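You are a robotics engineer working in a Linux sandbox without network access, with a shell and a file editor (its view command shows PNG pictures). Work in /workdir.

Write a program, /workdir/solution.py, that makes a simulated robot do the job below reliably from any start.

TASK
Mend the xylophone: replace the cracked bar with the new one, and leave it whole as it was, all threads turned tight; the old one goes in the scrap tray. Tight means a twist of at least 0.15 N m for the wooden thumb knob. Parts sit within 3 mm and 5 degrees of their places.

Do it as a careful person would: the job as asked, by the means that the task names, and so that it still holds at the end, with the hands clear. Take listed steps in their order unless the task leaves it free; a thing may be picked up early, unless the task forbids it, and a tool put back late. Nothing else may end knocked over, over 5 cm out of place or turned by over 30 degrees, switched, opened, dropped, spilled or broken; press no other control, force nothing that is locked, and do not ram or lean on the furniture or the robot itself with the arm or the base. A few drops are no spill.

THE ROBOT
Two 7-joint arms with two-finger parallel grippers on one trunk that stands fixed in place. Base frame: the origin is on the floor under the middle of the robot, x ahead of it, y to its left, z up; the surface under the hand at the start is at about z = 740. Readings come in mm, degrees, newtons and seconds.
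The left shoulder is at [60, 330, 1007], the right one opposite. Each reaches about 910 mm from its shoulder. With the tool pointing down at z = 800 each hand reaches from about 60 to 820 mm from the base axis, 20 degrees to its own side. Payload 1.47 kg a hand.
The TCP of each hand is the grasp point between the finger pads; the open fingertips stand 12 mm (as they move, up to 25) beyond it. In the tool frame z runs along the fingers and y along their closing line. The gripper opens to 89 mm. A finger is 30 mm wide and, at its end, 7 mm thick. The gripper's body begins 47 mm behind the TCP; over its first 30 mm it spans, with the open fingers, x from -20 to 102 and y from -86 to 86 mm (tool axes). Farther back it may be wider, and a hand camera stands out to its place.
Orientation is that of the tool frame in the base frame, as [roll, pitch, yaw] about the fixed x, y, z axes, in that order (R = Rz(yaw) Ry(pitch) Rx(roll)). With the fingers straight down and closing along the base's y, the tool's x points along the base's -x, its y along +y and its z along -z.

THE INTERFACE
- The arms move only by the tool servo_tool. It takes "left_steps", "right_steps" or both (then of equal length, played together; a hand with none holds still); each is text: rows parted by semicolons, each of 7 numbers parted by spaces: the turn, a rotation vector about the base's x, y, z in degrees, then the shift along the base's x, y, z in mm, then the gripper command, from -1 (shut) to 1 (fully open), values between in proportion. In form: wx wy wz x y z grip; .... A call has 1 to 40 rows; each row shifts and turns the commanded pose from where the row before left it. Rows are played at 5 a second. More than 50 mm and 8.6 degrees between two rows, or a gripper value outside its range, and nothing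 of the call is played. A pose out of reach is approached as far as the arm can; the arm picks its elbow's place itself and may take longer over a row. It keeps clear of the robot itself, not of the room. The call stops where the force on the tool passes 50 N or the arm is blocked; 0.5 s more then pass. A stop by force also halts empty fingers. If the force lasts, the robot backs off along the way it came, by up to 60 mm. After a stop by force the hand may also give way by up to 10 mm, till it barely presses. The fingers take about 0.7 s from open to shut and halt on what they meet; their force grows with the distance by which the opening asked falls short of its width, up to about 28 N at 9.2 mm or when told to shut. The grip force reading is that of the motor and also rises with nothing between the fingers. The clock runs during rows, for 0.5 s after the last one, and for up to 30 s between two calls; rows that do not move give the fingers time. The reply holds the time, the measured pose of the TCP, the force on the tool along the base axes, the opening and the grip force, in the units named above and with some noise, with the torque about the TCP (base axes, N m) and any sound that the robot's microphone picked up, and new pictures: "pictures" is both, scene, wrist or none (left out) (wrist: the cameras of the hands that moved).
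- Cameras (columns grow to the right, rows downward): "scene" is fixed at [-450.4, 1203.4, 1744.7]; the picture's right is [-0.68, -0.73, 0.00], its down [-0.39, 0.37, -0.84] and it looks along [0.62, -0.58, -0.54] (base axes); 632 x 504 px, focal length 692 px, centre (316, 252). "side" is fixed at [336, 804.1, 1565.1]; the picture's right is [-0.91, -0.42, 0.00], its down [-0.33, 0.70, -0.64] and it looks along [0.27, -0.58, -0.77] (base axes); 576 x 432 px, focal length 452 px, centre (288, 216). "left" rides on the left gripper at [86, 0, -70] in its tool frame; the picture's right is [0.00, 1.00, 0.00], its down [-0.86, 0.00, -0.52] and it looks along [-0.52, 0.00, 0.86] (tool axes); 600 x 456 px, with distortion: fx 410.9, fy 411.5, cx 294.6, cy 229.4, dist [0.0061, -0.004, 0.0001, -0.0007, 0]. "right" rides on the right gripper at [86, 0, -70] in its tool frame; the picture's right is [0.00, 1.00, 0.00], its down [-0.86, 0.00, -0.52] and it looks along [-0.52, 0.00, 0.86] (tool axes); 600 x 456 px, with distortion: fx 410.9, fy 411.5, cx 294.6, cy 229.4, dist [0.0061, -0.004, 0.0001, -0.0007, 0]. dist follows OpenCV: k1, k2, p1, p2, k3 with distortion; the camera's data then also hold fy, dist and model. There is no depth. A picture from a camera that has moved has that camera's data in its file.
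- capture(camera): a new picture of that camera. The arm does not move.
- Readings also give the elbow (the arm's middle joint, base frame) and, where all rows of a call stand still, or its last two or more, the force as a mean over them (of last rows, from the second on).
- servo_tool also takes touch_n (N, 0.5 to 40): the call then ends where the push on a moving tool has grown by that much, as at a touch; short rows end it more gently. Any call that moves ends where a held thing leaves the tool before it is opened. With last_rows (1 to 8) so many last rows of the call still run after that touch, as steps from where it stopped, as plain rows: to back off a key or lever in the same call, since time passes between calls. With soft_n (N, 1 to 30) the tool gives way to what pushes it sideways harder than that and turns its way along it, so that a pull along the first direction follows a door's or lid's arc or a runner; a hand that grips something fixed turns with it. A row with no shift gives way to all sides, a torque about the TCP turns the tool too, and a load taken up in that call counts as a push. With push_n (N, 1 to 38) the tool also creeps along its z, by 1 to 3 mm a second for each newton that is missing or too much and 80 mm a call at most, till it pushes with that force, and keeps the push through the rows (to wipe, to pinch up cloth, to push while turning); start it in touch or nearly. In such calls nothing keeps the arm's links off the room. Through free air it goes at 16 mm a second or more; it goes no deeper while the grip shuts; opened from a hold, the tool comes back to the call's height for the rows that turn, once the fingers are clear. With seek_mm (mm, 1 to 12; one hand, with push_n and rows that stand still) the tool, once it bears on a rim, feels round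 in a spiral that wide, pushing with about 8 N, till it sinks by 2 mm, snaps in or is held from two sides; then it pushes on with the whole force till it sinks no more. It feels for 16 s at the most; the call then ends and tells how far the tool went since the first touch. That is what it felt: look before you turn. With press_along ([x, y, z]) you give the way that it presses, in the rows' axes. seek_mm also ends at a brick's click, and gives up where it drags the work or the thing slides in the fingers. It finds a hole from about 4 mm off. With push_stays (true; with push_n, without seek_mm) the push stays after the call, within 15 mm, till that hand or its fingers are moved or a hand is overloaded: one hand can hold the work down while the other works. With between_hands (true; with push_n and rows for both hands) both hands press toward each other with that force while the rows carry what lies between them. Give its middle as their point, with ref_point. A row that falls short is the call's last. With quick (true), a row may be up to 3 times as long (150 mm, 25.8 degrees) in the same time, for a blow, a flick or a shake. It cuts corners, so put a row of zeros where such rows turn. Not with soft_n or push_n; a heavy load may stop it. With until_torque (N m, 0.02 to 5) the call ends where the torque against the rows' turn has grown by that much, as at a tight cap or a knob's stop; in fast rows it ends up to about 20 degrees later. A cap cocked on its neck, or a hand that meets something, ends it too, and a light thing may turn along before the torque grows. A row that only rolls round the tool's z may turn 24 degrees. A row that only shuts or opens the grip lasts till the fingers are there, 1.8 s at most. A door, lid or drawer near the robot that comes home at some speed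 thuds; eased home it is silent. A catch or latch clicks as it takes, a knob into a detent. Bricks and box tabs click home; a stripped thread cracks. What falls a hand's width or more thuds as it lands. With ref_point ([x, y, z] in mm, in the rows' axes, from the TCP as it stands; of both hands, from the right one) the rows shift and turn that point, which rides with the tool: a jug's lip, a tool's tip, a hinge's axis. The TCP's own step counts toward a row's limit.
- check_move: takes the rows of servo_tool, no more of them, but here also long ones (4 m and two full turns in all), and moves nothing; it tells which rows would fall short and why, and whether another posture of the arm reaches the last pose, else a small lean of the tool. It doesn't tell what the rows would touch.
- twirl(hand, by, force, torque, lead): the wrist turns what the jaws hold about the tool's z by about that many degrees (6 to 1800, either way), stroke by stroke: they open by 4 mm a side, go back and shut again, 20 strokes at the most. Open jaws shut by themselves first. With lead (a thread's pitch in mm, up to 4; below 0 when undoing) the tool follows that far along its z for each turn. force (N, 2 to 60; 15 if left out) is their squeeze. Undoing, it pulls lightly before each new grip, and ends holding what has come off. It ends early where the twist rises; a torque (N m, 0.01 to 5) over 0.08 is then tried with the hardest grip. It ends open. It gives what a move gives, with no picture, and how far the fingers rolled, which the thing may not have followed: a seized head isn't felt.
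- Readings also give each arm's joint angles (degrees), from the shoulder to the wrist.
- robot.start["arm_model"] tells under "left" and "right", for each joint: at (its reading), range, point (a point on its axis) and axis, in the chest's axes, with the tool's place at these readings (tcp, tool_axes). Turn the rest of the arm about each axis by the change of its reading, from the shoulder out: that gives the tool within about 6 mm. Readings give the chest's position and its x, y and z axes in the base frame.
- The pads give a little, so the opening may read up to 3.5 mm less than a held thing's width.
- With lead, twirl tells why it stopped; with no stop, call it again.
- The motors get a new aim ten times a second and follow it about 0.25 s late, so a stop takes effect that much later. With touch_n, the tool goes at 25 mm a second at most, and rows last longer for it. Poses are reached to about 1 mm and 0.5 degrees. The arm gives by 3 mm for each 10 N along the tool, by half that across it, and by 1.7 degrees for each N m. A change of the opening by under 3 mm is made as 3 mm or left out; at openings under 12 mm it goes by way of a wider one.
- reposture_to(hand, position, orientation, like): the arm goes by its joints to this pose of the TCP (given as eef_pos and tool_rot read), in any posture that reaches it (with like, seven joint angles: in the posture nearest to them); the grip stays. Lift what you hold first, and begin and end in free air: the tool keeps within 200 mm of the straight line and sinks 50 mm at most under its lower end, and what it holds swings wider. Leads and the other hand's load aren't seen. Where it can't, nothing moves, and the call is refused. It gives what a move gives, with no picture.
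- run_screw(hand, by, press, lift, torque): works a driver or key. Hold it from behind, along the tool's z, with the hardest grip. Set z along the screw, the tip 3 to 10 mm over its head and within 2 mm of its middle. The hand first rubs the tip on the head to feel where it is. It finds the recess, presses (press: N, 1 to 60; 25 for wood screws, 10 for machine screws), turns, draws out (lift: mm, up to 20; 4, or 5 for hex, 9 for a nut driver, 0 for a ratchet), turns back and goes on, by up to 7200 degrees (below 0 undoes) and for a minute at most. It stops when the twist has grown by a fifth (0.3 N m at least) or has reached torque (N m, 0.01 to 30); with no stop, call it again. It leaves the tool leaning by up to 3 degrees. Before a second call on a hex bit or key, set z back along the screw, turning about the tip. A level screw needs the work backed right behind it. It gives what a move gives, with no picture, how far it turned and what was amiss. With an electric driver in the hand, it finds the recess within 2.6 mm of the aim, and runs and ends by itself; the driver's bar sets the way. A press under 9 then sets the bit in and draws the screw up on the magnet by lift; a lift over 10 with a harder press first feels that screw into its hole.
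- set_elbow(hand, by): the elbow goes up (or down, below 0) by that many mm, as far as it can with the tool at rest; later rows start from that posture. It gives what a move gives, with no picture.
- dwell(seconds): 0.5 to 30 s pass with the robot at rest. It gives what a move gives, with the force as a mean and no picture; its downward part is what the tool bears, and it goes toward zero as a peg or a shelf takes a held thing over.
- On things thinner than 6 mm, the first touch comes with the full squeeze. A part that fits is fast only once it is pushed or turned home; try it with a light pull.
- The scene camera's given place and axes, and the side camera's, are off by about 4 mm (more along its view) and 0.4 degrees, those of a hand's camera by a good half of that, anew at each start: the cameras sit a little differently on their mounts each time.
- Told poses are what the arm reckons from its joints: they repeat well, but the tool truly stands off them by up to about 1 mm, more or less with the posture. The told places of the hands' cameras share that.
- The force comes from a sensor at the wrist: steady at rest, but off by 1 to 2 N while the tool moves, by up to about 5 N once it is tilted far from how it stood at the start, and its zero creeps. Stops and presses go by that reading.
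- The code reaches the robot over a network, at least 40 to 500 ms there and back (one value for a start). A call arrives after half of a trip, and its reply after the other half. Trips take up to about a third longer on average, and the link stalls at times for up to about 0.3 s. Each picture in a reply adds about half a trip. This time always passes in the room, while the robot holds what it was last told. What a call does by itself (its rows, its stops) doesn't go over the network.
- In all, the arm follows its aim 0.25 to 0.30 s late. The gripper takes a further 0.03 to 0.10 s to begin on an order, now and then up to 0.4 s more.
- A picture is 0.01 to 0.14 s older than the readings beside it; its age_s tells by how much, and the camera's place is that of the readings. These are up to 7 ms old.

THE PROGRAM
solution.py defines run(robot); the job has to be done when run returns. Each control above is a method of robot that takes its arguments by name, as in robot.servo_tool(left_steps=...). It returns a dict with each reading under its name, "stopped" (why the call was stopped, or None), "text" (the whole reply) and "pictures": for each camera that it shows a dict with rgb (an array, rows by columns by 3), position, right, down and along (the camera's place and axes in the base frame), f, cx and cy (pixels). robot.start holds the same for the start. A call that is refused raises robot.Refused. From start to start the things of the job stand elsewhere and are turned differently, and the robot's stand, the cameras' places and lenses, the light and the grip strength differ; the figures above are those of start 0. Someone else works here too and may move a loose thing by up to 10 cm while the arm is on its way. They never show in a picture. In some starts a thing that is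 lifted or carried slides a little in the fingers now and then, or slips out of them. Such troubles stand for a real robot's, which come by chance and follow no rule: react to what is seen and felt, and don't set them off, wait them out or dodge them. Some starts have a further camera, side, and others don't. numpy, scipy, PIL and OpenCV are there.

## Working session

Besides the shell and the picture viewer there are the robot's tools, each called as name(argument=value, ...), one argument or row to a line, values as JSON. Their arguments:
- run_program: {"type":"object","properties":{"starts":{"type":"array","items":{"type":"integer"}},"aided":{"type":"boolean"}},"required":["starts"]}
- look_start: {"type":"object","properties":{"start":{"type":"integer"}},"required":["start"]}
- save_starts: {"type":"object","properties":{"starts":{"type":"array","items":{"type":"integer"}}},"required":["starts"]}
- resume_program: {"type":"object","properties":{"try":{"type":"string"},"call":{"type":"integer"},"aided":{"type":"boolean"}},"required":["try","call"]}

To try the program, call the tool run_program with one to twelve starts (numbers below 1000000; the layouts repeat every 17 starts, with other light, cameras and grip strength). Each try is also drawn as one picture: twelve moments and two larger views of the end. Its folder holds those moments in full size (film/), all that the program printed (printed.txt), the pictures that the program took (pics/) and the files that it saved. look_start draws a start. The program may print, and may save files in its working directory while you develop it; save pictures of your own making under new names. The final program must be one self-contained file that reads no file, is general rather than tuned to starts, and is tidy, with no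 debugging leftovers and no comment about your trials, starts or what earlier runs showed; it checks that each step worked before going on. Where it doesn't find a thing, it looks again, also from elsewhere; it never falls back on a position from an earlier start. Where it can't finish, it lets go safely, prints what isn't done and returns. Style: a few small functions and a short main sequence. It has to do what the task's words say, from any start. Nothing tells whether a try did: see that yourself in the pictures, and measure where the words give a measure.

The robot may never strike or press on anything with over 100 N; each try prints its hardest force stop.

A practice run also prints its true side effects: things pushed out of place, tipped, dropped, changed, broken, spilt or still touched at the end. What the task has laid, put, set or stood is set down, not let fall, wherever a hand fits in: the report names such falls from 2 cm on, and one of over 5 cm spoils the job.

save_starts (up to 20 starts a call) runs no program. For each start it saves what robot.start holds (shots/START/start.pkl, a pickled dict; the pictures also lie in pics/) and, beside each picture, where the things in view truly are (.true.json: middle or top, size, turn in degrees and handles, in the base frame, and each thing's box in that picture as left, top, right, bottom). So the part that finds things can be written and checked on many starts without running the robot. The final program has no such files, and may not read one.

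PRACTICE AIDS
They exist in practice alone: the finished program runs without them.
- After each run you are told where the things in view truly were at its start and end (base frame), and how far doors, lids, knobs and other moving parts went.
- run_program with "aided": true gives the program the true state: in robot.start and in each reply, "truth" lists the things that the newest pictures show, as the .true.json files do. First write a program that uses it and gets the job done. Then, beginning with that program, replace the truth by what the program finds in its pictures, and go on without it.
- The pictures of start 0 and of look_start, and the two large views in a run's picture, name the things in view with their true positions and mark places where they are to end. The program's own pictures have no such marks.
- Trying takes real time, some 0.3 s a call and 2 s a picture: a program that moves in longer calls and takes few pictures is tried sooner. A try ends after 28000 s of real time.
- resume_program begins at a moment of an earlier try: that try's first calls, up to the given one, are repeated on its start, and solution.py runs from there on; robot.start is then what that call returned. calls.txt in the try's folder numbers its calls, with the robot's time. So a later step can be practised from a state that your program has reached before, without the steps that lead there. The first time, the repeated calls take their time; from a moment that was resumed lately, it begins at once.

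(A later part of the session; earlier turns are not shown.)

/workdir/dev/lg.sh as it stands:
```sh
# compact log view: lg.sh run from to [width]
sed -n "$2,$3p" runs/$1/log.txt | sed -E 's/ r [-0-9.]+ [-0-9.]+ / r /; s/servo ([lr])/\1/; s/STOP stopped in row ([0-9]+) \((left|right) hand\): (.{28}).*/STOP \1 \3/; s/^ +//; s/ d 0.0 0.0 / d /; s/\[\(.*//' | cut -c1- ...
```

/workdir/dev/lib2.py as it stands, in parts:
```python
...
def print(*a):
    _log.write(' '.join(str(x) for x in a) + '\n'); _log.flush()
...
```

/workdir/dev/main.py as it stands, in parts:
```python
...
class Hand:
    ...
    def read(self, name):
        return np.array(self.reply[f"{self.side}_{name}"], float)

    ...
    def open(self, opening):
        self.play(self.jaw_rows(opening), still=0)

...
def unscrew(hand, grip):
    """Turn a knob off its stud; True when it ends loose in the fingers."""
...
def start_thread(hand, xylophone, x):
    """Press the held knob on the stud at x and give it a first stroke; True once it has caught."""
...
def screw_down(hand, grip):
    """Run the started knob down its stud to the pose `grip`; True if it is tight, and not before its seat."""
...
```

run_program(
  starts=[100,101,102,103,104,105,106,107,108,109,110,111],
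  aided=true,
)

```text
start 100: the program ran to its end; ended at 650 s after 282 calls; force stops 0; side effects: none; picture: runs/021_start100/film.png
truly, at the start (base frame, mm): toy xylophone middle [641.0, 42.0, 765.0], turned -90.0 degrees; red bar middle [641.0, 150.0, 776.0], turned -90.0 degrees; orange bar middle [641.0, 96.0, 776.0], turned -90.0 degrees; yellow bar middle [641.0, 42.0, 776.0], turned -90.0 degrees; new bar middle [626.0, 341.0, 758.0], turned -106.0 degrees; blue bar middle [641.0, -66.0, 776.0], turned -90.0 degrees; wooden thumb knob middle [591.0, 150.0, 790.0], turned -90.0 degrees; wooden thumb knob middle [690.0, 150.0, 790.0], turned -90.0 degrees; wooden thumb knob middle [594.0, 96.0, 790.0], turned -90.0 degrees; wooden thumb knob middle [687.0, 96.0, 790.0], turned -90.0 degrees; wooden thumb knob middle [597.0, 42.0, 790.0], turned -90.0 degrees; wooden thumb knob middle [684.0, 42.0, 790.0], turned -90.0 degrees; wooden thumb knob middle [600.0, -12.0, 790.0], turned -90.0 degrees; wooden thumb knob middle [681.0, -12.0, 790.0], turned -90.0 degrees; wooden thumb knob middle [603.0, -66.0, 790.0], turned -90.0 degrees; wooden thumb knob middle [678.0, -66.0, 790.0], turned -90.0 degrees
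truly, at the end (base frame, mm): toy xylophone middle [638.0, 44.0, 765.0], turned -91.0 degrees; red bar middle [640.0, 152.0, 776.0], turned -91.0 degrees; orange bar middle [639.0, 98.0, 776.0], turned -91.0 degrees; yellow bar middle [638.0, 44.0, 776.0], turned -91.0 degrees; new bar middle [637.0, -10.0, 776.0], turned -91.0 degrees; blue bar middle [636.0, -64.0, 776.0], turned -91.0 degrees; wooden thumb knob middle [590.0, 152.0, 790.0], turned -91.0 degrees; wooden thumb knob middle [690.0, 151.0, 790.0], turned -91.0 degrees; wooden thumb knob middle [592.0, 98.0, 790.0], turned -91.0 degrees; wooden thumb knob middle [686.0, 97.0, 790.0], turned -91.0 degrees; wooden thumb knob middle [595.0, 44.0, 790.0], turned -91.0 degrees; wooden thumb knob middle [682.0, 43.0, 790.0], turned -91.0 degrees; wooden thumb knob middle [597.0, -10.0, 790.0], turned 163.0 degrees; wooden thumb knob middle [678.0, -11.0, 790.0], turned 148.0 degrees; wooden thumb knob middle [599.0, -64.0, 790.0], turned -91.0 degrees; wooden thumb knob middle [674.0, -65.0, 790.0], turned -91.0 degrees
The xylophone is mended.

start 101: the program ran to its end; ended at 572 s after 264 calls; force stops 0; side effects: none; picture: runs/021_start101/film.png
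truly, at the start (base frame, mm): toy xylophone middle [641.0, 113.0, 765.0], turned -90.0 degrees; red bar middle [641.0, 221.0, 776.0], turned -90.0 degrees; orange bar middle [641.0, 167.0, 776.0], turned -90.0 degrees; yellow bar middle [641.0, 113.0, 776.0], turned -90.0 degrees; new bar middle [621.0, 404.0, 758.0], turned -85.0 degrees; blue bar middle [641.0, 5.0, 776.0], turned -90.0 degrees; wooden thumb knob middle [591.0, 221.0, 790.0], turned -90.0 degrees; wooden thumb knob middle [690.0, 221.0, 790.0], turned -90.0 degrees; wooden thumb knob middle [594.0, 167.0, 790.0], turned -90.0 degrees; wooden thumb knob middle [687.0, 167.0, 790.0], turned -90.0 degrees; wooden thumb knob middle [597.0, 113.0, 790.0], turned -90.0 degrees; wooden thumb knob middle [684.0, 113.0, 790.0], turned -90.0 degrees; wooden thumb knob middle [600.0, 59.0, 790.0], turned -90.0 degrees; wooden thumb knob middle [681.0, 59.0, 790.0], turned -90.0 degrees; wooden thumb knob middle [603.0, 5.0, 790.0], turned -90.0 degrees; wooden thumb knob middle [678.0, 5.0, 790.0], turned -90.0 degrees
truly, at the end (base frame, mm): toy xylophone middle [640.0, 114.0, 765.0], turned -90.0 degrees; red bar middle [640.0, 222.0, 776.0], turned -90.0 degrees; orange bar middle [640.0, 168.0, 776.0], turned -90.0 degrees; yellow bar middle [640.0, 114.0, 776.0], turned -90.0 degrees; new bar middle [640.0, 61.0, 776.0], turned -91.0 degrees; blue bar middle [640.0, 6.0, 776.0], turned -90.0 degrees; wooden thumb knob middle [590.0, 222.0, 790.0], turned -90.0 degrees; wooden thumb knob middle [690.0, 222.0, 790.0], turned -90.0 degrees; wooden thumb knob middle [593.0, 168.0, 790.0], turned -90.0 degrees; wooden thumb knob middle [686.0, 168.0, 790.0], turned -90.0 degrees; wooden thumb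 knob middle [596.0, 114.0, 790.0], turned -90.0 degrees; wooden thumb knob middle [683.0, 114.0, 790.0], turned -90.0 degrees; wooden thumb knob middle [599.0, 60.0, 790.0], turned 158.0 degrees; wooden thumb knob middle [680.0, 60.0, 790.0], turned 163.0 degrees; wooden thumb knob middle [602.0, 6.0, 790.0], turned -90.0 degrees; wooden thumb knob middle [677.0, 6.0, 790.0], turned -90.0 degrees
The xylophone is mended.

start 102: the program ran to its end; ended at 569 s after 253 calls; force stops 0; side effects: none; picture: runs/021_start102/film.png
truly, at the start (base frame, mm): toy xylophone middle [641.0, 255.0, 765.0], turned -90.0 degrees; red bar middle [641.0, 363.0, 776.0], turned -90.0 degrees; orange bar middle [641.0, 309.0, 776.0], turned -90.0 degrees; yellow bar middle [641.0, 255.0, 776.0], turned -90.0 degrees; new bar middle [647.0, 558.0, 758.0], turned -98.0 degrees; blue bar middle [641.0, 147.0, 776.0], turned -90.0 degrees; wooden thumb knob middle [591.0, 363.0, 790.0], turned -90.0 degrees; wooden thumb knob middle [690.0, 363.0, 790.0], turned -90.0 degrees; wooden thumb knob middle [594.0, 309.0, 790.0], turned -90.0 degrees; wooden thumb knob middle [687.0, 309.0, 790.0], turned -90.0 degrees; wooden thumb knob middle [597.0, 255.0, 790.0], turned -90.0 degrees; wooden thumb knob middle [684.0, 255.0, 790.0], turned -90.0 degrees; wooden thumb knob middle [600.0, 201.0, 790.0], turned -90.0 degrees; wooden thumb knob middle [681.0, 201.0, 790.0], turned -90.0 degrees; wooden thumb knob middle [603.0, 147.0, 790.0], turned -90.0 degrees; wooden thumb knob middle [678.0, 147.0, 790.0], turned -90.0 degrees
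truly, at the end (base frame, mm): toy xylophone middle [638.0, 253.0, 765.0], turned -91.0 degrees; red bar middle [640.0, 361.0, 776.0], turned -91.0 degrees; orange bar middle [639.0, 307.0, 776.0], turned -91.0 degrees; yellow bar middle [638.0, 253.0, 776.0], turned -91.0 degrees; new bar middle [637.0, 199.0, 776.0], turned -91.0 degrees; blue bar middle [636.0, 145.0, 776.0], turned -91.0 degrees; wooden thumb knob middle [590.0, 362.0, 790.0], turned -91.0 degrees; wooden thumb knob middle [690.0, 360.0, 790.0], turned -91.0 degrees; wooden thumb knob middle [592.0, 308.0, 790.0], turned -91.0 degrees; wooden thumb knob middle [686.0, 306.0, 790.0], turned -91.0 degrees; wooden thumb knob middle [595.0, 254.0, 790.0], turned -91.0 degrees; wooden thumb knob middle [682.0, 252.0, 790.0], turned -91.0 degrees; wooden thumb knob middle [597.0, 199.0, 790.0], turned -163.0 degrees; wooden thumb knob middle [677.0, 198.0, 790.0], turned -177.0 degrees; wooden thumb knob middle [599.0, 145.0, 790.0], turned -91.0 degrees; wooden thumb knob middle [673.0, 144.0, 790.0], turned -91.0 degrees
The xylophone is mended.

start 103: the program ran to its end; ended at 709 s after 296 calls; force stops 0; side effects: none; picture: runs/021_start103/film.png
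truly, at the start (base frame, mm): toy xylophone middle [676.0, 78.0, 765.0], turned -90.0 degrees; red bar middle [676.0, 186.0, 776.0], turned -90.0 degrees; orange bar middle [676.0, 132.0, 776.0], turned -90.0 degrees; yellow bar middle [676.0, 78.0, 776.0], turned -90.0 degrees; new bar middle [668.0, 365.0, 758.0], turned -100.0 degrees; blue bar middle [676.0, -30.0, 776.0], turned -90.0 degrees; wooden thumb knob middle [626.0, 186.0, 790.0], turned -90.0 degrees; wooden thumb knob middle [726.0, 186.0, 790.0], turned -90.0 degrees; wooden thumb knob middle [629.0, 132.0, 790.0], turned -90.0 degrees; wooden thumb knob middle [723.0, 132.0, 790.0], turned -90.0 degrees; wooden thumb knob middle [632.0, 78.0, 790.0], turned -90.0 degrees; wooden thumb knob middle [719.0, 78.0, 790.0], turned -90.0 degrees; wooden thumb knob middle [636.0, 24.0, 790.0], turned -90.0 degrees; wooden thumb knob middle [716.0, 24.0, 790.0], turned -90.0 degrees; wooden thumb knob middle [639.0, -30.0, 790.0], turned -90.0 degrees; wooden thumb knob middle [713.0, -30.0, 790.0], turned -90.0 degrees
truly, at the end (base frame, mm): toy xylophone middle [673.0, 77.0, 765.0], turned -90.0 degrees; red bar middle [673.0, 185.0, 776.0], turned -90.0 degrees; orange bar middle [673.0, 131.0, 776.0], turned -90.0 degrees; yellow bar middle [673.0, 77.0, 776.0], turned -90.0 degrees; new bar middle [673.0, 24.0, 776.0], turned -90.0 degrees; blue bar middle [673.0, -31.0, 776.0], turned -90.0 degrees; wooden thumb knob middle [623.0, 185.0, 790.0], turned -90.0 degrees; wooden thumb knob middle [722.0, 185.0, 790.0], turned -90.0 degrees; wooden thumb knob middle [626.0, 131.0, 790.0], turned -90.0 degrees; wooden thumb knob middle [719.0, 131.0, 790.0], turned -90.0 degrees; wooden thumb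 knob middle [629.0, 77.0, 790.0], turned -90.0 degrees; wooden thumb knob middle [716.0, 77.0, 790.0], turned -90.0 degrees; wooden thumb knob middle [632.0, 23.0, 790.0], turned 145.0 degrees; wooden thumb knob middle [713.0, 23.0, 790.0], turned 157.0 degrees; wooden thumb knob middle [635.0, -31.0, 790.0], turned -90.0 degrees; wooden thumb knob middle [710.0, -31.0, 790.0], turned -90.0 degrees
The xylophone is mended.

start 104: the program ran to its end; ended at 654 s after 261 calls; force stops 0; side effects: none; picture: runs/021_start104/film.png
truly, at the start (base frame, mm): toy xylophone middle [605.0, 7.0, 765.0], turned -90.0 degrees; red bar middle [605.0, 115.0, 776.0], turned -90.0 degrees; orange bar middle [605.0, 61.0, 776.0], turned -90.0 degrees; yellow bar middle [605.0, 7.0, 776.0], turned -90.0 degrees; new bar middle [602.0, 309.0, 758.0], turned -101.0 degrees; blue bar middle [605.0, -101.0, 776.0], turned -90.0 degrees; wooden thumb knob middle [555.0, 115.0, 790.0], turned -90.0 degrees; wooden thumb knob middle [655.0, 115.0, 790.0], turned -90.0 degrees; wooden thumb knob middle [559.0, 61.0, 790.0], turned -90.0 degrees; wooden thumb knob middle [652.0, 61.0, 790.0], turned -90.0 degrees; wooden thumb knob middle [562.0, 7.0, 790.0], turned -90.0 degrees; wooden thumb knob middle [649.0, 7.0, 790.0], turned -90.0 degrees; wooden thumb knob middle [565.0, -47.0, 790.0], turned -90.0 degrees; wooden thumb knob middle [646.0, -47.0, 790.0], turned -90.0 degrees; wooden thumb knob middle [568.0, -101.0, 790.0], turned -90.0 degrees; wooden thumb knob middle [643.0, -101.0, 790.0], turned -90.0 degrees
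truly, at the end (base frame, mm): toy xylophone middle [605.0, 7.0, 765.0], turned -90.0 degrees; red bar middle [605.0, 115.0, 776.0], turned -90.0 degrees; orange bar middle [605.0, 61.0, 776.0], turned -90.0 degrees; yellow bar middle [605.0, 7.0, 776.0], turned -90.0 degrees; new bar middle [606.0, -46.0, 776.0], turned -90.0 degrees; blue bar middle [605.0, -101.0, 776.0], turned -90.0 degrees; wooden thumb knob middle [556.0, 115.0, 790.0], turned -90.0 degrees; wooden thumb knob middle [655.0, 115.0, 790.0], turned -90.0 degrees; wooden thumb knob middle [559.0, 61.0, 790.0], turned -90.0 degrees; wooden thumb knob middle [652.0, 61.0, 790.0], turned -90.0 degrees; wooden thumb knob middle [562.0, 7.0, 790.0], turned -90.0 degrees; wooden thumb knob middle [649.0, 7.0, 790.0], turned -90.0 degrees; wooden thumb knob middle [565.0, -47.0, 790.0], turned 151.0 degrees; wooden thumb knob middle [646.0, -47.0, 790.0], turned 152.0 degrees; wooden thumb knob middle [568.0, -101.0, 790.0], turned -90.0 degrees; wooden thumb knob middle [642.0, -101.0, 790.0], turned -90.0 degrees
The xylophone is mended.

start 105: the program ran to its end; ended at 615 s after 264 calls; force stops 0; side effects: none; picture: runs/021_start105/film.png
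truly, at the start (base frame, mm): toy xylophone middle [638.0, 117.0, 765.0], turned -98.0 degrees; red bar middle [652.0, 224.0, 776.0], turned -98.0 degrees; orange bar middle [645.0, 171.0, 776.0], turned -98.0 degrees; yellow bar middle [638.0, 117.0, 776.0], turned -98.0 degrees; new bar middle [640.0, 405.0, 758.0], turned -94.0 degrees; blue bar middle [623.0, 10.0, 776.0], turned -98.0 degrees; wooden thumb knob middle [603.0, 231.0, 790.0], turned -98.0 degrees; wooden thumb knob middle [701.0, 218.0, 790.0], turned -98.0 degrees; wooden thumb knob middle [599.0, 177.0, 790.0], turned -98.0 degrees; wooden thumb knob middle [691.0, 164.0, 790.0], turned -98.0 degrees; wooden thumb knob middle [594.0, 123.0, 790.0], turned -98.0 degrees; wooden thumb knob middle [681.0, 111.0, 790.0], turned -98.0 degrees; wooden thumb knob middle [590.0, 69.0, 790.0], turned -98.0 degrees; wooden thumb knob middle [670.0, 58.0, 790.0], turned -98.0 degrees; wooden thumb knob middle [586.0, 15.0, 790.0], turned -98.0 degrees; wooden thumb knob middle [660.0, 5.0, 790.0], turned -98.0 degrees
truly, at the end (base frame, mm): toy xylophone middle [637.0, 115.0, 765.0], turned -98.0 degrees; red bar middle [652.0, 222.0, 776.0], turned -98.0 degrees; orange bar middle [644.0, 169.0, 776.0], turned -98.0 degrees; yellow bar middle [637.0, 115.0, 776.0], turned -98.0 degrees; new bar middle [629.0, 63.0, 776.0], turned -98.0 degrees; blue bar middle [622.0, 8.0, 776.0], turned -98.0 degrees; wooden thumb knob middle [603.0, 229.0, 790.0], turned -98.0 degrees; wooden thumb knob middle [701.0, 215.0, 790.0], turned -98.0 degrees; wooden thumb knob middle [598.0, 175.0, 790.0], turned -98.0 degrees; wooden thumb knob middle [691.0, 162.0, 790.0], turned -98.0 degrees; wooden thumb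 knob middle [594.0, 121.0, 790.0], turned -98.0 degrees; wooden thumb knob middle [680.0, 109.0, 790.0], turned -98.0 degrees; wooden thumb knob middle [589.0, 67.0, 790.0], turned 159.0 degrees; wooden thumb knob middle [669.0, 56.0, 790.0], turned 163.0 degrees; wooden thumb knob middle [585.0, 14.0, 790.0], turned -98.0 degrees; wooden thumb knob middle [659.0, 3.0, 790.0], turned -98.0 degrees
The xylophone is mended.

start 106: the program ran to its end; ended at 566 s after 250 calls; force stops 0; side effects: none; picture: runs/021_start106/film.png
truly, at the start (base frame, mm): toy xylophone middle [570.0, 113.0, 765.0], turned -90.0 degrees; red bar middle [570.0, 221.0, 776.0], turned -90.0 degrees; orange bar middle [570.0, 167.0, 776.0], turned -90.0 degrees; yellow bar middle [570.0, 113.0, 776.0], turned -90.0 degrees; new bar middle [576.0, 411.0, 758.0], turned -98.0 degrees; blue bar middle [570.0, 5.0, 776.0], turned -90.0 degrees; wooden thumb knob middle [520.0, 221.0, 790.0], turned -90.0 degrees; wooden thumb knob middle [620.0, 221.0, 790.0], turned -90.0 degrees; wooden thumb knob middle [523.0, 167.0, 790.0], turned -90.0 degrees; wooden thumb knob middle [617.0, 167.0, 790.0], turned -90.0 degrees; wooden thumb knob middle [526.0, 113.0, 790.0], turned -90.0 degrees; wooden thumb knob middle [613.0, 113.0, 790.0], turned -90.0 degrees; wooden thumb knob middle [530.0, 59.0, 790.0], turned -90.0 degrees; wooden thumb knob middle [610.0, 59.0, 790.0], turned -90.0 degrees; wooden thumb knob middle [533.0, 5.0, 790.0], turned -90.0 degrees; wooden thumb knob middle [607.0, 5.0, 790.0], turned -90.0 degrees
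truly, at the end (base frame, mm): toy xylophone middle [571.0, 117.0, 765.0], turned -90.0 degrees; red bar middle [571.0, 225.0, 776.0], turned -90.0 degrees; orange bar middle [571.0, 171.0, 776.0], turned -90.0 degrees; yellow bar middle [571.0, 117.0, 776.0], turned -90.0 degrees; new bar middle [571.0, 64.0, 776.0], turned -90.0 degrees; blue bar middle [570.0, 9.0, 776.0], turned -90.0 degrees; wooden thumb knob middle [522.0, 225.0, 790.0], turned -90.0 degrees; wooden thumb knob middle [621.0, 225.0, 790.0], turned -90.0 degrees; wooden thumb knob middle [524.0, 171.0, 790.0], turned -90.0 degrees; wooden thumb knob middle [618.0, 171.0, 790.0], turned -90.0 degrees; wooden thumb knob middle [527.0, 117.0, 790.0], turned -90.0 degrees; wooden thumb knob middle [614.0, 117.0, 790.0], turned -90.0 degrees; wooden thumb knob middle [530.0, 63.0, 790.0], turned 162.0 degrees; wooden thumb knob middle [611.0, 63.0, 790.0], turned 147.0 degrees; wooden thumb knob middle [533.0, 9.0, 790.0], turned -90.0 degrees; wooden thumb knob middle [608.0, 9.0, 790.0], turned -90.0 degrees
The xylophone is mended.

start 107: the program ran to its end; ended at 584 s after 266 calls; force stops 0; side effects: none; picture: runs/021_start107/film.png
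truly, at the start (base frame, mm): toy xylophone middle [641.0, 113.0, 765.0], turned -90.0 degrees; red bar middle [641.0, 221.0, 776.0], turned -90.0 degrees; orange bar middle [641.0, 167.0, 776.0], turned -90.0 degrees; yellow bar middle [641.0, 113.0, 776.0], turned -90.0 degrees; new bar middle [630.0, 398.0, 758.0], turned -92.0 degrees; blue bar middle [641.0, 5.0, 776.0], turned -90.0 degrees; wooden thumb knob middle [591.0, 221.0, 790.0], turned -90.0 degrees; wooden thumb knob middle [690.0, 221.0, 790.0], turned -90.0 degrees; wooden thumb knob middle [594.0, 167.0, 790.0], turned -90.0 degrees; wooden thumb knob middle [687.0, 167.0, 790.0], turned -90.0 degrees; wooden thumb knob middle [597.0, 113.0, 790.0], turned -90.0 degrees; wooden thumb knob middle [684.0, 113.0, 790.0], turned -90.0 degrees; wooden thumb knob middle [600.0, 59.0, 790.0], turned -90.0 degrees; wooden thumb knob middle [681.0, 59.0, 790.0], turned -90.0 degrees; wooden thumb knob middle [603.0, 5.0, 790.0], turned -90.0 degrees; wooden thumb knob middle [678.0, 5.0, 790.0], turned -90.0 degrees
truly, at the end (base frame, mm): toy xylophone middle [639.0, 111.0, 765.0], turned -91.0 degrees; red bar middle [640.0, 219.0, 776.0], turned -91.0 degrees; orange bar middle [639.0, 165.0, 776.0], turned -91.0 degrees; yellow bar middle [639.0, 111.0, 776.0], turned -91.0 degrees; new bar middle [639.0, 57.0, 776.0], turned -91.0 degrees; blue bar middle [637.0, 3.0, 776.0], turned -91.0 degrees; wooden thumb knob middle [590.0, 220.0, 790.0], turned -91.0 degrees; wooden thumb knob middle [690.0, 218.0, 790.0], turned -91.0 degrees; wooden thumb knob middle [593.0, 166.0, 790.0], turned -91.0 degrees; wooden thumb knob middle [686.0, 164.0, 790.0], turned -91.0 degrees; wooden thumb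 knob middle [595.0, 112.0, 790.0], turned -91.0 degrees; wooden thumb knob middle [682.0, 110.0, 790.0], turned -91.0 degrees; wooden thumb knob middle [598.0, 58.0, 790.0], turned 153.0 degrees; wooden thumb knob middle [678.0, 57.0, 790.0], turned 109.0 degrees; wooden thumb knob middle [600.0, 4.0, 790.0], turned -91.0 degrees; wooden thumb knob middle [674.0, 3.0, 790.0], turned -91.0 degrees
The xylophone is mended.

start 108: the program ran to its end; ended at 586 s after 252 calls; force stops 0; side effects: none; picture: runs/021_start108/film.png
truly, at the start (base frame, mm): toy xylophone middle [676.0, 149.0, 765.0], turned -90.0 degrees; red bar middle [676.0, 257.0, 776.0], turned -90.0 degrees; orange bar middle [676.0, 203.0, 776.0], turned -90.0 degrees; yellow bar middle [676.0, 149.0, 776.0], turned -90.0 degrees; new bar middle [672.0, 450.0, 758.0], turned -83.0 degrees; blue bar middle [676.0, 41.0, 776.0], turned -90.0 degrees; wooden thumb knob middle [626.0, 257.0, 790.0], turned -90.0 degrees; wooden thumb knob middle [726.0, 257.0, 790.0], turned -90.0 degrees; wooden thumb knob middle [629.0, 203.0, 790.0], turned -90.0 degrees; wooden thumb knob middle [723.0, 203.0, 790.0], turned -90.0 degrees; wooden thumb knob middle [632.0, 149.0, 790.0], turned -90.0 degrees; wooden thumb knob middle [719.0, 149.0, 790.0], turned -90.0 degrees; wooden thumb knob middle [636.0, 95.0, 790.0], turned -90.0 degrees; wooden thumb knob middle [716.0, 95.0, 790.0], turned -90.0 degrees; wooden thumb knob middle [639.0, 41.0, 790.0], turned -90.0 degrees; wooden thumb knob middle [713.0, 41.0, 790.0], turned -90.0 degrees
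truly, at the end (base frame, mm): toy xylophone middle [678.0, 148.0, 765.0], turned -90.0 degrees; red bar middle [677.0, 256.0, 776.0], turned -90.0 degrees; orange bar middle [677.0, 202.0, 776.0], turned -90.0 degrees; yellow bar middle [678.0, 148.0, 776.0], turned -90.0 degrees; new bar middle [678.0, 95.0, 776.0], turned -89.0 degrees; blue bar middle [679.0, 40.0, 776.0], turned -90.0 degrees; wooden thumb knob middle [627.0, 256.0, 790.0], turned -89.0 degrees; wooden thumb knob middle [727.0, 256.0, 790.0], turned -89.0 degrees; wooden thumb knob middle [631.0, 202.0, 790.0], turned -90.0 degrees; wooden thumb knob middle [724.0, 202.0, 790.0], turned -90.0 degrees; wooden thumb knob middle [634.0, 148.0, 790.0], turned -90.0 degrees; wooden thumb knob middle [721.0, 148.0, 790.0], turned -90.0 degrees; wooden thumb knob middle [638.0, 94.0, 790.0], turned 176.0 degrees; wooden thumb knob middle [718.0, 94.0, 790.0], turned 170.0 degrees; wooden thumb knob middle [641.0, 40.0, 790.0], turned -90.0 degrees; wooden thumb knob middle [716.0, 40.0, 790.0], turned -90.0 degrees
The xylophone is mended.

start 109: the program ran to its end; ended at 612 s after 284 calls; force stops 0; side effects: none; picture: runs/021_start109/film.png
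truly, at the start (base frame, mm): toy xylophone middle [641.0, 43.0, 765.0], turned -90.0 degrees; red bar middle [641.0, 151.0, 776.0], turned -90.0 degrees; orange bar middle [641.0, 97.0, 776.0], turned -90.0 degrees; yellow bar middle [641.0, 43.0, 776.0], turned -90.0 degrees; new bar middle [611.0, 332.0, 758.0], turned -74.0 degrees; blue bar middle [641.0, -65.0, 776.0], turned -90.0 degrees; wooden thumb knob middle [591.0, 151.0, 790.0], turned -90.0 degrees; wooden thumb knob middle [690.0, 151.0, 790.0], turned -90.0 degrees; wooden thumb knob middle [594.0, 97.0, 790.0], turned -90.0 degrees; wooden thumb knob middle [687.0, 97.0, 790.0], turned -90.0 degrees; wooden thumb knob middle [597.0, 43.0, 790.0], turned -90.0 degrees; wooden thumb knob middle [684.0, 43.0, 790.0], turned -90.0 degrees; wooden thumb knob middle [600.0, -11.0, 790.0], turned -90.0 degrees; wooden thumb knob middle [681.0, -11.0, 790.0], turned -90.0 degrees; wooden thumb knob middle [603.0, -65.0, 790.0], turned -90.0 degrees; wooden thumb knob middle [678.0, -65.0, 790.0], turned -90.0 degrees
truly, at the end (base frame, mm): toy xylophone middle [639.0, 51.0, 765.0], turned -91.0 degrees; red bar middle [641.0, 159.0, 776.0], turned -91.0 degrees; orange bar middle [640.0, 105.0, 776.0], turned -91.0 degrees; yellow bar middle [639.0, 51.0, 776.0], turned -91.0 degrees; new bar middle [638.0, -2.0, 776.0], turned -92.0 degrees; blue bar middle [637.0, -57.0, 776.0], turned -91.0 degrees; wooden thumb knob middle [591.0, 160.0, 790.0], turned -91.0 degrees; wooden thumb knob middle [690.0, 158.0, 790.0], turned -91.0 degrees; wooden thumb knob middle [593.0, 106.0, 790.0], turned -91.0 degrees; wooden thumb knob middle [686.0, 104.0, 790.0], turned -91.0 degrees; wooden thumb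 knob middle [595.0, 52.0, 790.0], turned -91.0 degrees; wooden thumb knob middle [682.0, 50.0, 790.0], turned -91.0 degrees; wooden thumb knob middle [598.0, -2.0, 790.0], turned 95.0 degrees; wooden thumb knob middle [678.0, -3.0, 790.0], turned 133.0 degrees; wooden thumb knob middle [600.0, -56.0, 790.0], turned -91.0 degrees; wooden thumb knob middle [674.0, -57.0, 790.0], turned -91.0 degrees
The xylophone is mended.

start 110: the program ran to its end; ended at 627 s after 251 calls; force stops 0; side effects: none; picture: runs/021_start110/film.png
truly, at the start (base frame, mm): toy xylophone middle [641.0, 255.0, 765.0], turned -90.0 degrees; red bar middle [641.0, 363.0, 776.0], turned -90.0 degrees; orange bar middle [641.0, 309.0, 776.0], turned -90.0 degrees; yellow bar middle [641.0, 255.0, 776.0], turned -90.0 degrees; new bar middle [619.0, 545.0, 758.0], turned -108.0 degrees; blue bar middle [641.0, 147.0, 776.0], turned -90.0 degrees; wooden thumb knob middle [591.0, 363.0, 790.0], turned -90.0 degrees; wooden thumb knob middle [690.0, 363.0, 790.0], turned -90.0 degrees; wooden thumb knob middle [594.0, 309.0, 790.0], turned -90.0 degrees; wooden thumb knob middle [687.0, 309.0, 790.0], turned -90.0 degrees; wooden thumb knob middle [597.0, 255.0, 790.0], turned -90.0 degrees; wooden thumb knob middle [684.0, 255.0, 790.0], turned -90.0 degrees; wooden thumb knob middle [600.0, 201.0, 790.0], turned -90.0 degrees; wooden thumb knob middle [681.0, 201.0, 790.0], turned -90.0 degrees; wooden thumb knob middle [603.0, 147.0, 790.0], turned -90.0 degrees; wooden thumb knob middle [678.0, 147.0, 790.0], turned -90.0 degrees
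truly, at the end (base frame, mm): toy xylophone middle [638.0, 254.0, 765.0], turned -91.0 degrees; red bar middle [640.0, 362.0, 776.0], turned -91.0 degrees; orange bar middle [639.0, 308.0, 776.0], turned -91.0 degrees; yellow bar middle [638.0, 254.0, 776.0], turned -91.0 degrees; new bar middle [637.0, 201.0, 776.0], turned -91.0 degrees; blue bar middle [636.0, 146.0, 776.0], turned -91.0 degrees; wooden thumb knob middle [590.0, 363.0, 790.0], turned -91.0 degrees; wooden thumb knob middle [690.0, 361.0, 790.0], turned -91.0 degrees; wooden thumb knob middle [592.0, 309.0, 790.0], turned -91.0 degrees; wooden thumb knob middle [686.0, 308.0, 790.0], turned -91.0 degrees; wooden thumb knob middle [594.0, 255.0, 790.0], turned -91.0 degrees; wooden thumb knob middle [681.0, 254.0, 790.0], turned -91.0 degrees; wooden thumb knob middle [597.0, 201.0, 790.0], turned -164.0 degrees; wooden thumb knob middle [677.0, 200.0, 790.0], turned -159.0 degrees; wooden thumb knob middle [599.0, 147.0, 790.0], turned -91.0 degrees; wooden thumb knob middle [673.0, 146.0, 790.0], turned -91.0 degrees
The xylophone is mended.

start 111: the program ran to its end; ended at 626 s after 291 calls; force stops 0; side effects: none; picture: runs/021_start111/film.png
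truly, at the start (base frame, mm): toy xylophone middle [641.0, 113.0, 765.0], turned -90.0 degrees; red bar middle [641.0, 221.0, 776.0], turned -90.0 degrees; orange bar middle [641.0, 167.0, 776.0], turned -90.0 degrees; yellow bar middle [641.0, 113.0, 776.0], turned -90.0 degrees; new bar middle [636.0, 413.0, 758.0], turned -62.0 degrees; blue bar middle [641.0, 5.0, 776.0], turned -90.0 degrees; wooden thumb knob middle [591.0, 221.0, 790.0], turned -90.0 degrees; wooden thumb knob middle [690.0, 221.0, 790.0], turned -90.0 degrees; wooden thumb knob middle [594.0, 167.0, 790.0], turned -90.0 degrees; wooden thumb knob middle [687.0, 167.0, 790.0], turned -90.0 degrees; wooden thumb knob middle [597.0, 113.0, 790.0], turned -90.0 degrees; wooden thumb knob middle [684.0, 113.0, 790.0], turned -90.0 degrees; wooden thumb knob middle [600.0, 59.0, 790.0], turned -90.0 degrees; wooden thumb knob middle [681.0, 59.0, 790.0], turned -90.0 degrees; wooden thumb knob middle [603.0, 5.0, 790.0], turned -90.0 degrees; wooden thumb knob middle [678.0, 5.0, 790.0], turned -90.0 degrees
truly, at the end (base frame, mm): toy xylophone middle [639.0, 111.0, 765.0], turned -91.0 degrees; red bar middle [640.0, 219.0, 776.0], turned -91.0 degrees; orange bar middle [640.0, 165.0, 776.0], turned -91.0 degrees; yellow bar middle [639.0, 111.0, 776.0], turned -91.0 degrees; new bar middle [639.0, 58.0, 776.0], turned -91.0 degrees; blue bar middle [637.0, 3.0, 776.0], turned -91.0 degrees; wooden thumb knob middle [591.0, 220.0, 790.0], turned -91.0 degrees; wooden thumb knob middle [690.0, 218.0, 790.0], turned -91.0 degrees; wooden thumb knob middle [593.0, 166.0, 790.0], turned -91.0 degrees; wooden thumb knob middle [686.0, 164.0, 790.0], turned -91.0 degrees; wooden thumb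 knob middle [595.0, 112.0, 790.0], turned -91.0 degrees; wooden thumb knob middle [682.0, 110.0, 790.0], turned -91.0 degrees; wooden thumb knob middle [598.0, 58.0, 790.0], turned 147.0 degrees; wooden thumb knob middle [679.0, 57.0, 790.0], turned 167.0 degrees; wooden thumb knob middle [600.0, 4.0, 790.0], turned -91.0 degrees; wooden thumb knob middle [675.0, 3.0, 790.0], turned -91.0 degrees
The xylophone is mended.
```

```bash
cd /workdir; python3 dev/sumry.py '021_*'; cat dev/sumry.py; cat runs/021_start100/printed.txt | tail -5; tail -3 runs/021_start100/calls.txt | cut -c1-300
```

```text
021_start100 J1max 55 | slide@15 reposr@117 slide@274 
021_start101 J1max 59 | reposr@107 
021_start102 J1max 73 |  
021_start103 J1max 52 | slide@15 reposr@117 pick_knob=F@228 slide@286 
021_start104 J1max 58 | reposr@108 
021_start105 J1max 62 | reposr@110 
021_start106 J1max 83 |  
021_start107 J1max 52 | reposr@109 
021_start108 J1max 51 |  
021_start109 J1max 55 | slide@15 reposr@122 slide@276 
021_start110 J1max 66 |  
021_start111 J1max 60 | reposr@108 @126 STOP the held thing left the tool; the commanded pose is now lift_bar=F@126 @138 STOP the held thing left the tool; the commanded pose is now lift_bar=F@138 
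# compact summary of runs: false steps, odd stops, sounds, true jumps of things
import sys,re,glob,ast,numpy as np
for run in sorted(sum((glob.glob('runs/'+a) for a in sys.argv[1:]),[]),key=lambda r:int(r.split('start')[1])):
    L=open(run+'/log.txt').read().split('\n'); out=[]; call=0; jm=0; pos={}
    for i,l in enumerate(L):
        m=re.match(r'\s*#(\d+)',l)
        if m: call=int(m[1])
        m=re.search(r' J (-?\d+) ',l)
        if m and 'servo l' in l and call>4: jm=max(jm,abs(int(m[1])))
        m=re.match(r'\s*< (\w+)  = False',l)
        if m and m[1]!='on_studs': out.append(f'{m[1]}=F@{call}')
        if 'STOP' in l and 'changed by as much' not in l and 'torque grew' not in l: out.append(f'@{call} '+re.sub(r'stopped in row \d+ \(\w+ hand\): ','',l[l.index('STOP'):])[:60])
        if re.search('sound|hear',l): out.append(f'@{call} '+l[re.search('sound|hear',l).start():][:40])
        if 'out of reach' in l: out.append(f'reach@{call}')
        if 'REFUSED' in l or 'Traceback' in l: out.append(f'@{call} '+l.strip()[:80])
        if 'capture s' in l: out.append(f'search@{call}')
        if ' repos ' in l and call>6: out.append(f'repos{l.split()[3]}@{call}')
        if '> slide (' in l: out.append(f'slide@{call}')
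    print(run[5:],'J1max',jm,'|',' '.join(out[:14]),'...' if len(out)>14 else '')
The xylophone is mended.
280 646.8 s servo_tool
281 648.4 s servo_tool
282 650.1 s servo_tool
```

```bash
cd /workdir; n=$(grep -n 'held thing left' runs/021_start111/log.txt | head -1 | cut -d: -f1); sh dev/lg.sh 021_start111 $((n-6)) $((n+50)) 170 | grep -v 'match\|least\|^> find\|^< find'
```

```text
#122 289.4 r 1 d 0.0 0.0 | p 637.5 57.2 876.6 r -0.3 J 28 55 11 37 F 0.1 -0.3 -0.1 T 0.01 op 40.3 
#123 291.0 r 3 d 2.1 1.1 -47.2 -0.2 | p 639.4 58.3 828.4 r -0.8 J 28 57 11 38 F -0.5 -0.2 0.1 T 0.0 op 40.3 
#124 294.2 r 13 d -32.0 0.0 | p 639.4 58.5 796.6 r -0.8 J 28 59 11 38 F 0.0 -0.3 0.1 T 0.02 op 40.3 
#125 295.3 r 1 d 0.0 0.0 | p 639.4 58.6 796.7 r -0.7 J 28 59 11 38 F -0.2 -0.2 0.2 T 0.01 op 33.9 
< grip_bar  = True
> lift_bar (right, [639.5 58.3 775.9 0. 0.1 -0.5]) 
#126 298.2 r 15 d 36.1 0.0 | p 639.3 58.5 826.0 r -0.8 J 28 57 11 38 F -0.2 -0.1 0.0 T 0.0 op 0.0 STOP 13 the held thing left the tool
< lift_bar  = False
#127 299.4 r 1 d 0.0 0.0 | p 639.2 58.5 825.7 r -0.8 J 28 57 11 38 F 0.0 -0.3 0.2 T 0.0 op 40.0 
#128 300.7 r 3 d 34.3 0.0 | p 639.2 58.7 860.3 r -0.7 J 28 55 11 38 F -0.1 -0.4 0.0 T 0.0 op 40.0 
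#129 301.9 r 1 d 0.0 0.0 | p 639.3 58.7 860.6 r -0.8 J 28 56 11 38 F -0.1 -0.3 0.2 T 0.0 op 88.8 
#130 304.3 r 8 d -77.0 -243.9 100.9 -2.1 | p 561.8 -185.1 960.8 r -3.2 J 12 -1 5 29 F -0.2 -0.2 0.2 T -0.01 op 88.8 
#131 capture right 
< fit ((pic131), (grey)) = ([ 637.5 -189.1 754.7 0. 0. -2.9], [ 1.5 -1.3 0.9 0.5 -0.1 -0.1], 72.00)
#132 307.2 r 8 d 73.0 240.6 -82.2 2.6 | p 635.6 55.9 880.3 r -0.2 J 28 53 11 37 F -0.1 -0.4 0.8 T 0.0 op 88.8 
#133 capture right 
< fit ((pic133), (green)) = ([639.1 58.8 778.4 0. -2.3 -0.7], [ 1.5 -1.3 0.9 0.5 -0.1 -0.1], 35.07)
> grip_bar (right, [639.5 58.3 775.9 0. 0.1 -0.5], 0) 
#134 308.9 r 1 d 0.0 0.0 | p 635.1 56.1 879.5 r -0.2 J 28 53 11 37 F -0.1 -0.1 0.1 T 0.01 op 40.3 
#135 310.1 r 3 d 4.5 2.2 -50.1 -0.3 | p 639.6 58.6 828.8 r -0.7 J 28 57 10 38 F -0.1 -0.2 -0.2 T 0.02 op 40.3 
#136 313.4 r 13 d -32.4 0.0 | p 640.0 58.0 797.2 r -0.7 J 28 59 10 38 F -0.2 -0.2 0.1 T 0.01 op 40.3 
#137 314.4 r 1 d 0.0 0.0 | p 639.8 58.0 796.8 r -0.7 J 28 59 10 38 F -0.3 -0.3 0.0 T 0.02 op 33.9 
< grip_bar  = True
> lift_bar (right, [639.5 58.3 775.9 0. 0.1 -0.5]) 
#138 318.0 r 15 d 36.1 0.0 | p 639.8 57.9 832.8 r -0.7 J 28 57 10 38 F -0.1 -0.5 0.1 T 0.01 op 0.0 STOP 15 the held thing left the tool
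< lift_bar  = False
#139 319.3 r 1 d 0.0 0.0 | p 639.7 57.9 832.7 r -0.7 J 28 57 10 38 F 0.0 -0.3 -0.1 T 0.0 op 40.0 
#140 320.5 r 3 d 27.3 0.0 | p 639.5 57.5 860.3 r -0.6 J 28 56 10 37 F 0.0 -0.6 0.0 T 0.0 op 40.0 
#141 321.8 r 1 d 0.0 0.0 | p 639.5 57.5 860.2 r -0.7 J 28 56 10 37 F -0.3 -0.6 0.1 T 0.01 op 88.3 
#142 324.0 r 8 d -77.2 -242.8 101.2 -2.2 | p 562.5 -185.3 961.6 r -3.0 J 13 -1 4 28 F -0.2 -0.2 0.2 T 0.02 op 88.3 
#143 capture right 
< fit ((pic143), (grey)) = ([ 637.4 -189.1 754.5 0. 0. -2.9], [ 1.5 -1.3 0.9 0.5 -0.1 -0.1], 72.00)
#144 327.5 r 8 d 74.1 242.5 -83.2 2.3 | p 637.1 56.3 877.9 r -0.5 J 28 54 10 38 F -0.2 -0.5 0.1 T 0.0 op 88.3 
#145 capture right 
< fit ((pic145), (green)) = ([639.9 58.1 778.5 0. -2.4 -0.3], [ 1.5 -1.3 0.9 0.5 -0.1 -0.1], 35.82)
> grip_bar (right, [639.5 58.3 775.9 0. 0.1 -0.5], 0) 
#146 329.2 r 1 d 0.0 0.0 | p 637.1 56.5 878.2 r -0.5 J 28 54 10 38 F -0.1 -0.3 0.2 T 0.0 op 39.7 
#147 331.2 r 3 d 2.5 1.8 -48.8 -0.0 | p 638.7 59.0 829.7 r -0.5 J 28 57 10 38 F -0.2 -0.2 0.3 T 0.01 op 39.7 
#148 332.3 r 2 d 0.9 -0.7 -0.3 -0.0 | p 640.4 58.6 828.5 r -0.5 J 28 57 10 38 F -0.2 -0.6 0.0 T 0.01 op 39.7 
#149 333.3 r 2 d -0.8 -0.3 0.9 -0.0 | p 639.4 58.1 829.8 r -0.5 J 28 57 10 37 F -0.4 -0.1 0.2 T 0.0 op 39.7 
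#150 336.7 r 14 d -33.4 0.0 | p 639.0 58.0 795.7 r -0.5 J 28 59 10 38 F -0.3 -0.5 0.1 T 0.01 op 39.7 
#151 337.8 r 1 d 0.0 0.0 | p 639.0 58.0 796.0 r -0.5 J 28 59 10 38 F -0.5 -0.4 0.5 T 0.01 op 33.9 
< grip_bar  = True
```

```bash
cd /workdir; cat > dev/sum2.py <<'E'
# in-hand offsets, thread starts, tightening torques
import sys,re,glob,numpy as np
num=lambda s:np.array([float(x) for x in re.findall(r'-?\d+\.?\d*',s)])
for run in sorted(sum((glob.glob('runs/'+a) for a in sys.argv[1:]),[]),key=lambda r:int(r.split('start')[1])):
    T=open(run+'/log.txt').read(); out=[]
    for m in re.finditer(r'> seat_bar \(left, xylophone, (.*?)\) (.*?)< seat_bar  = (\w+)',T,re.S):
        p=None; d=[]
        for l in m[2].split('\n'):
            q=re.search(r'\| p (\S+ \S+ \S+)',l)
            if q: p=num(q[1])
            q=re.search(r'< fit \(\(pic\d+\), \(green\)\) = \(\[(.*?)\]',l)
            if q: f=num(q[1]); d.append(np.r_[f[:3]-p-num(m[1]),f[4]].round(1).tolist())
        out.append(f'seat n={len(d)} {d[0]}')
    for m in re.finditer(r'> start_thread(.*?)< start_thread  = (\w+)',T,re.S): out.append(f"st{m[1].count('> find')}")
    for m in re.finditer(r'> unscrew(.*?)< unscrew  = (\w+)',T,re.S): out.append(f"u{len(re.findall(r' 288.0 ',m[1]))}")
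    for m in re.finditer(r'> screw_down(.*?)< screw_down  = (\w+)',T,re.S):
        t=re.findall(r' T (\S+) ',m[1]); out.append(f"sd{m[1].count('> tighten')} T{t[-2]},{t[-1]}")
    print(run[5:],' '.join(out))
E
python3 dev/sum2.py '020_*' '021_*'
```

```text
020_start1 seat n=2 [0.9, 0.4, 0.2, 0.8] st1 st1 u8 u8 sd1 T-0.16,0.08 sd1 T-0.15,0.09
020_start3 seat n=1 [1.3, -1.1, 0.5, 1.2] st1 st1 u8 u8 sd1 T-0.15,-0.01 sd1 T-0.11,0.01
020_start4 seat n=2 [1.2, -0.1, 0.4, 0.8] st1 st1 u8 u8 sd1 T-0.11,0.04 sd1 T-0.13,0.08
020_start10 seat n=2 [1.5, 0.0, 0.1, 0.8] st1 st1 u8 u8 sd1 T-0.07,0.05 sd1 T-0.13,0.1
020_start11 seat n=2 [1.3, -1.4, 0.4, 1.1] st1 st1 u8 u8 sd1 T-0.1,0.04 sd1 T-0.12,0.09
020_start12 seat n=3 [0.9, -0.7, -0.0, 0.3] st1 st1 u8 u8 sd1 T-0.15,0.03 sd1 T-0.05,0.05
020_start15 seat n=3 [0.7, -1.1, 0.5, 0.4] st1 st1 u8 u8 sd1 T-0.09,0.05 sd1 T-0.08,0.14
020_start16 seat n=2 [1.6, -1.1, -0.3, 0.0] st1 st1 u8 u8 sd1 T0.06,0.22 sd1 T-0.11,0.06
020_start22 seat n=3 [1.6, 0.0, 0.1, 0.2] st1 st1 u8 u8 sd1 T-0.12,0.12 sd1 T-0.08,0.24
020_start25 seat n=3 [1.8, 0.1, 0.3, 0.8] st1 st1 u8 u8 sd1 T-0.05,0.23 sd1 T-0.08,0.09
021_start100 seat n=3 [1.2, 1.2, 1.1, 1.1] st1 st1 u8 u8 sd1 T-0.13,0.06 sd1 T-0.09,0.14
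021_start101 seat n=2 [1.2, 0.2, 1.0, 0.3] st1 st1 u8 u8 sd1 T-0.13,0.16 sd1 T-0.03,0.06
021_start102 seat n=3 [1.3, -1.1, 0.8, 0.3] st1 st1 u8 u8 sd1 T-0.15,0.1 sd1 T-0.08,0.1
021_start103 seat n=2 [1.3, 0.2, 0.3, 0.8] st1 st1 u8 u8 sd1 T-0.15,0.07 sd1 T-0.16,0.12
021_start104 seat n=2 [1.3, -0.6, 0.9, 0.6] st1 st1 u8 u8 sd1 T-0.04,0.16 sd1 T-0.12,0.09
021_start105 seat n=2 [1.0, -0.9, 0.9, 0.8] st1 st1 u8 u8 sd1 T-0.16,0.07 sd1 T-0.12,0.12
021_start106 seat n=1 [1.4, 0.3, 0.7, 0.7] st1 st1 u8 u8 sd1 T-0.07,0.1 sd1 T-0.14,0.06
021_start107 seat n=3 [1.4, -0.9, 0.3, 1.0] st1 st1 u8 u8 sd1 T-0.15,0.0 sd1 T-0.08,0.09
021_start108 seat n=2 [0.1, -0.9, 0.1, 1.0] st1 st1 u8 u8 sd1 T-0.1,0.07 sd1 T-0.13,0.13
021_start109 seat n=2 [1.3, 0.2, 0.0, 0.2] st1 st1 u8 u8 sd1 T-0.14,0.1 sd1 T-0.15,-0.01
021_start110 seat n=1 [1.1, 0.3, 0.2, 0.4] st1 st1 u8 u8 sd1 T-0.14,0.02 sd1 T-0.08,0.05
021_start111 seat n=2 [1.8, -0.7, -0.1, 1.5] st1 st1 u8 u8 sd1 T-0.13,0.03 sd1 T-0.14,0.11
```

```bash
cd /workdir; n=$(grep -n '> tighten' runs/021_start109/log.txt | tail -1 | cut -d: -f1); sed -n "$((n-5)),$((n+10))p" runs/021_start109/log.txt | cut -c1-260; ls runs | head -40 | tr '\n' ' '
```

```text
  #263 574.9 servo l 14 d 0.0 0.0 -0.8 -288.0 | p 593.4 0.2 809.5 r 179.9 -0.5 170.8 J 6 46 33 -141 F -3.5 0.3 0.8 T 0.01 op 23.9 
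  #264 578.8 servo l 15 d 0.0 0.0 0.0 287.9 | p 595.1 0.7 809.7 r -179.9 0.0 99.1 J 46 42 -19 121 F -0.4 0.4 -0.2 T -0.01 op 35.3 
  #265 579.8 servo l 2 d -0.5 -0.1 -0.1 -0.4 | p 594.2 0.6 809.7 r -179.9 0.0 98.5 J 46 42 -19 121 F -0.3 0.5 -0.2 T -0.01 op 35.3 
  #266 581.2 servo l 1 d 0.0 0.0 0.0 0.0 | p 594.3 0.7 809.8 r -179.9 0.0 98.6 J 46 42 -19 121 F -0.2 0.4 -0.2 T 0.0 op 24.7 
  #267 584.0 servo l 14 d 0.0 0.0 -0.8 -288.0 | p 593.1 1.1 808.6 r 179.7 -0.1 -79.5 J 21 41 13 -41 F -2.7 1.5 0.8 T -0.04 op 24.3 STOP stopped in row 10 (left hand): the torque grew by the amount asked; the commanded pose is now the measured one
  > tighten (left) 
   #268 586.9 servo l 8 d 0.0 0.0 0.0 131.7 | p 593.5 -0.2 809.0 r 179.9 -0.1 52.4 J 40 40 -11 79 F -0.5 0.5 -0.2 T -0.01 op 35.3 
   #269 587.9 servo l 2 d -0.4 1.3 -0.4 -0.2 | p 592.7 0.5 809.0 r 179.9 -0.1 52.3 J 40 40 -11 78 F -0.4 0.5 -0.2 T -0.01 op 35.3 
   #270 588.9 servo l 1 d 0.0 0.0 0.0 0.0 | p 593.0 0.9 808.2 r 179.6 -0.4 52.3 J 40 40 -11 79 F 0.5 0.3 0.4 T -0.03 op 24.3 
   #271 592.2 servo l 22 d 0.0 0.0 0.0 -60.0 | p 593.2 1.0 808.2 r 179.8 -0.2 31.0 J 37 40 -7 59 F 0.2 -0.2 -0.3 T -0.15 op 24.3 STOP stopped in row 8 (left hand): the torque grew by the amount asked; the commanded pose is now the measured one
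   #272 595.6 servo l 14 d 0.0 0.0 0.0 -36.0 | p 593.5 0.7 807.9 r 180.0 -0.2 -4.4 J 31 40 0 27 F -0.3 -0.1 -0.3 T -0.01 op 24.3 
  < tighten  = True
 < screw_down  = True
 #273 596.6 servo l 1 d 0.0 0.0 0.0 0.0 | p 593.5 0.7 807.9 r 180.0 -0.2 -4.4 J 31 40 0 27 F -0.3 0.3 -0.3 T -0.02 op 35.0 
 #274 598.0 servo l 4 d 0.0 0.0 52.1 0.0 | p 593.5 0.7 860.8 r 180.0 -0.2 -4.4 J 31 36 0 27 F -0.5 0.5 -0.5 T -0.01 op 35.0 
< put_on_knob  = None
002_start0 003_start0 004_start0 005_start1 005_start11 005_start13 005_start2 005_start3 005_start9 006_start0 007_start0 008_start0 009_start0 010_start1 010_start10 010_start2 010_start3 010_start4 010_start5 010_start6 010_start7 010_start8 010_start9 011_start0 012_start0 013_start0 013_start1 013_start13 013_start6 014_start6 015_start0 016_start0 017_start0 017_start17 017_start34 017_start51 018_start1 018_start10 018_start13 018_start15 
```

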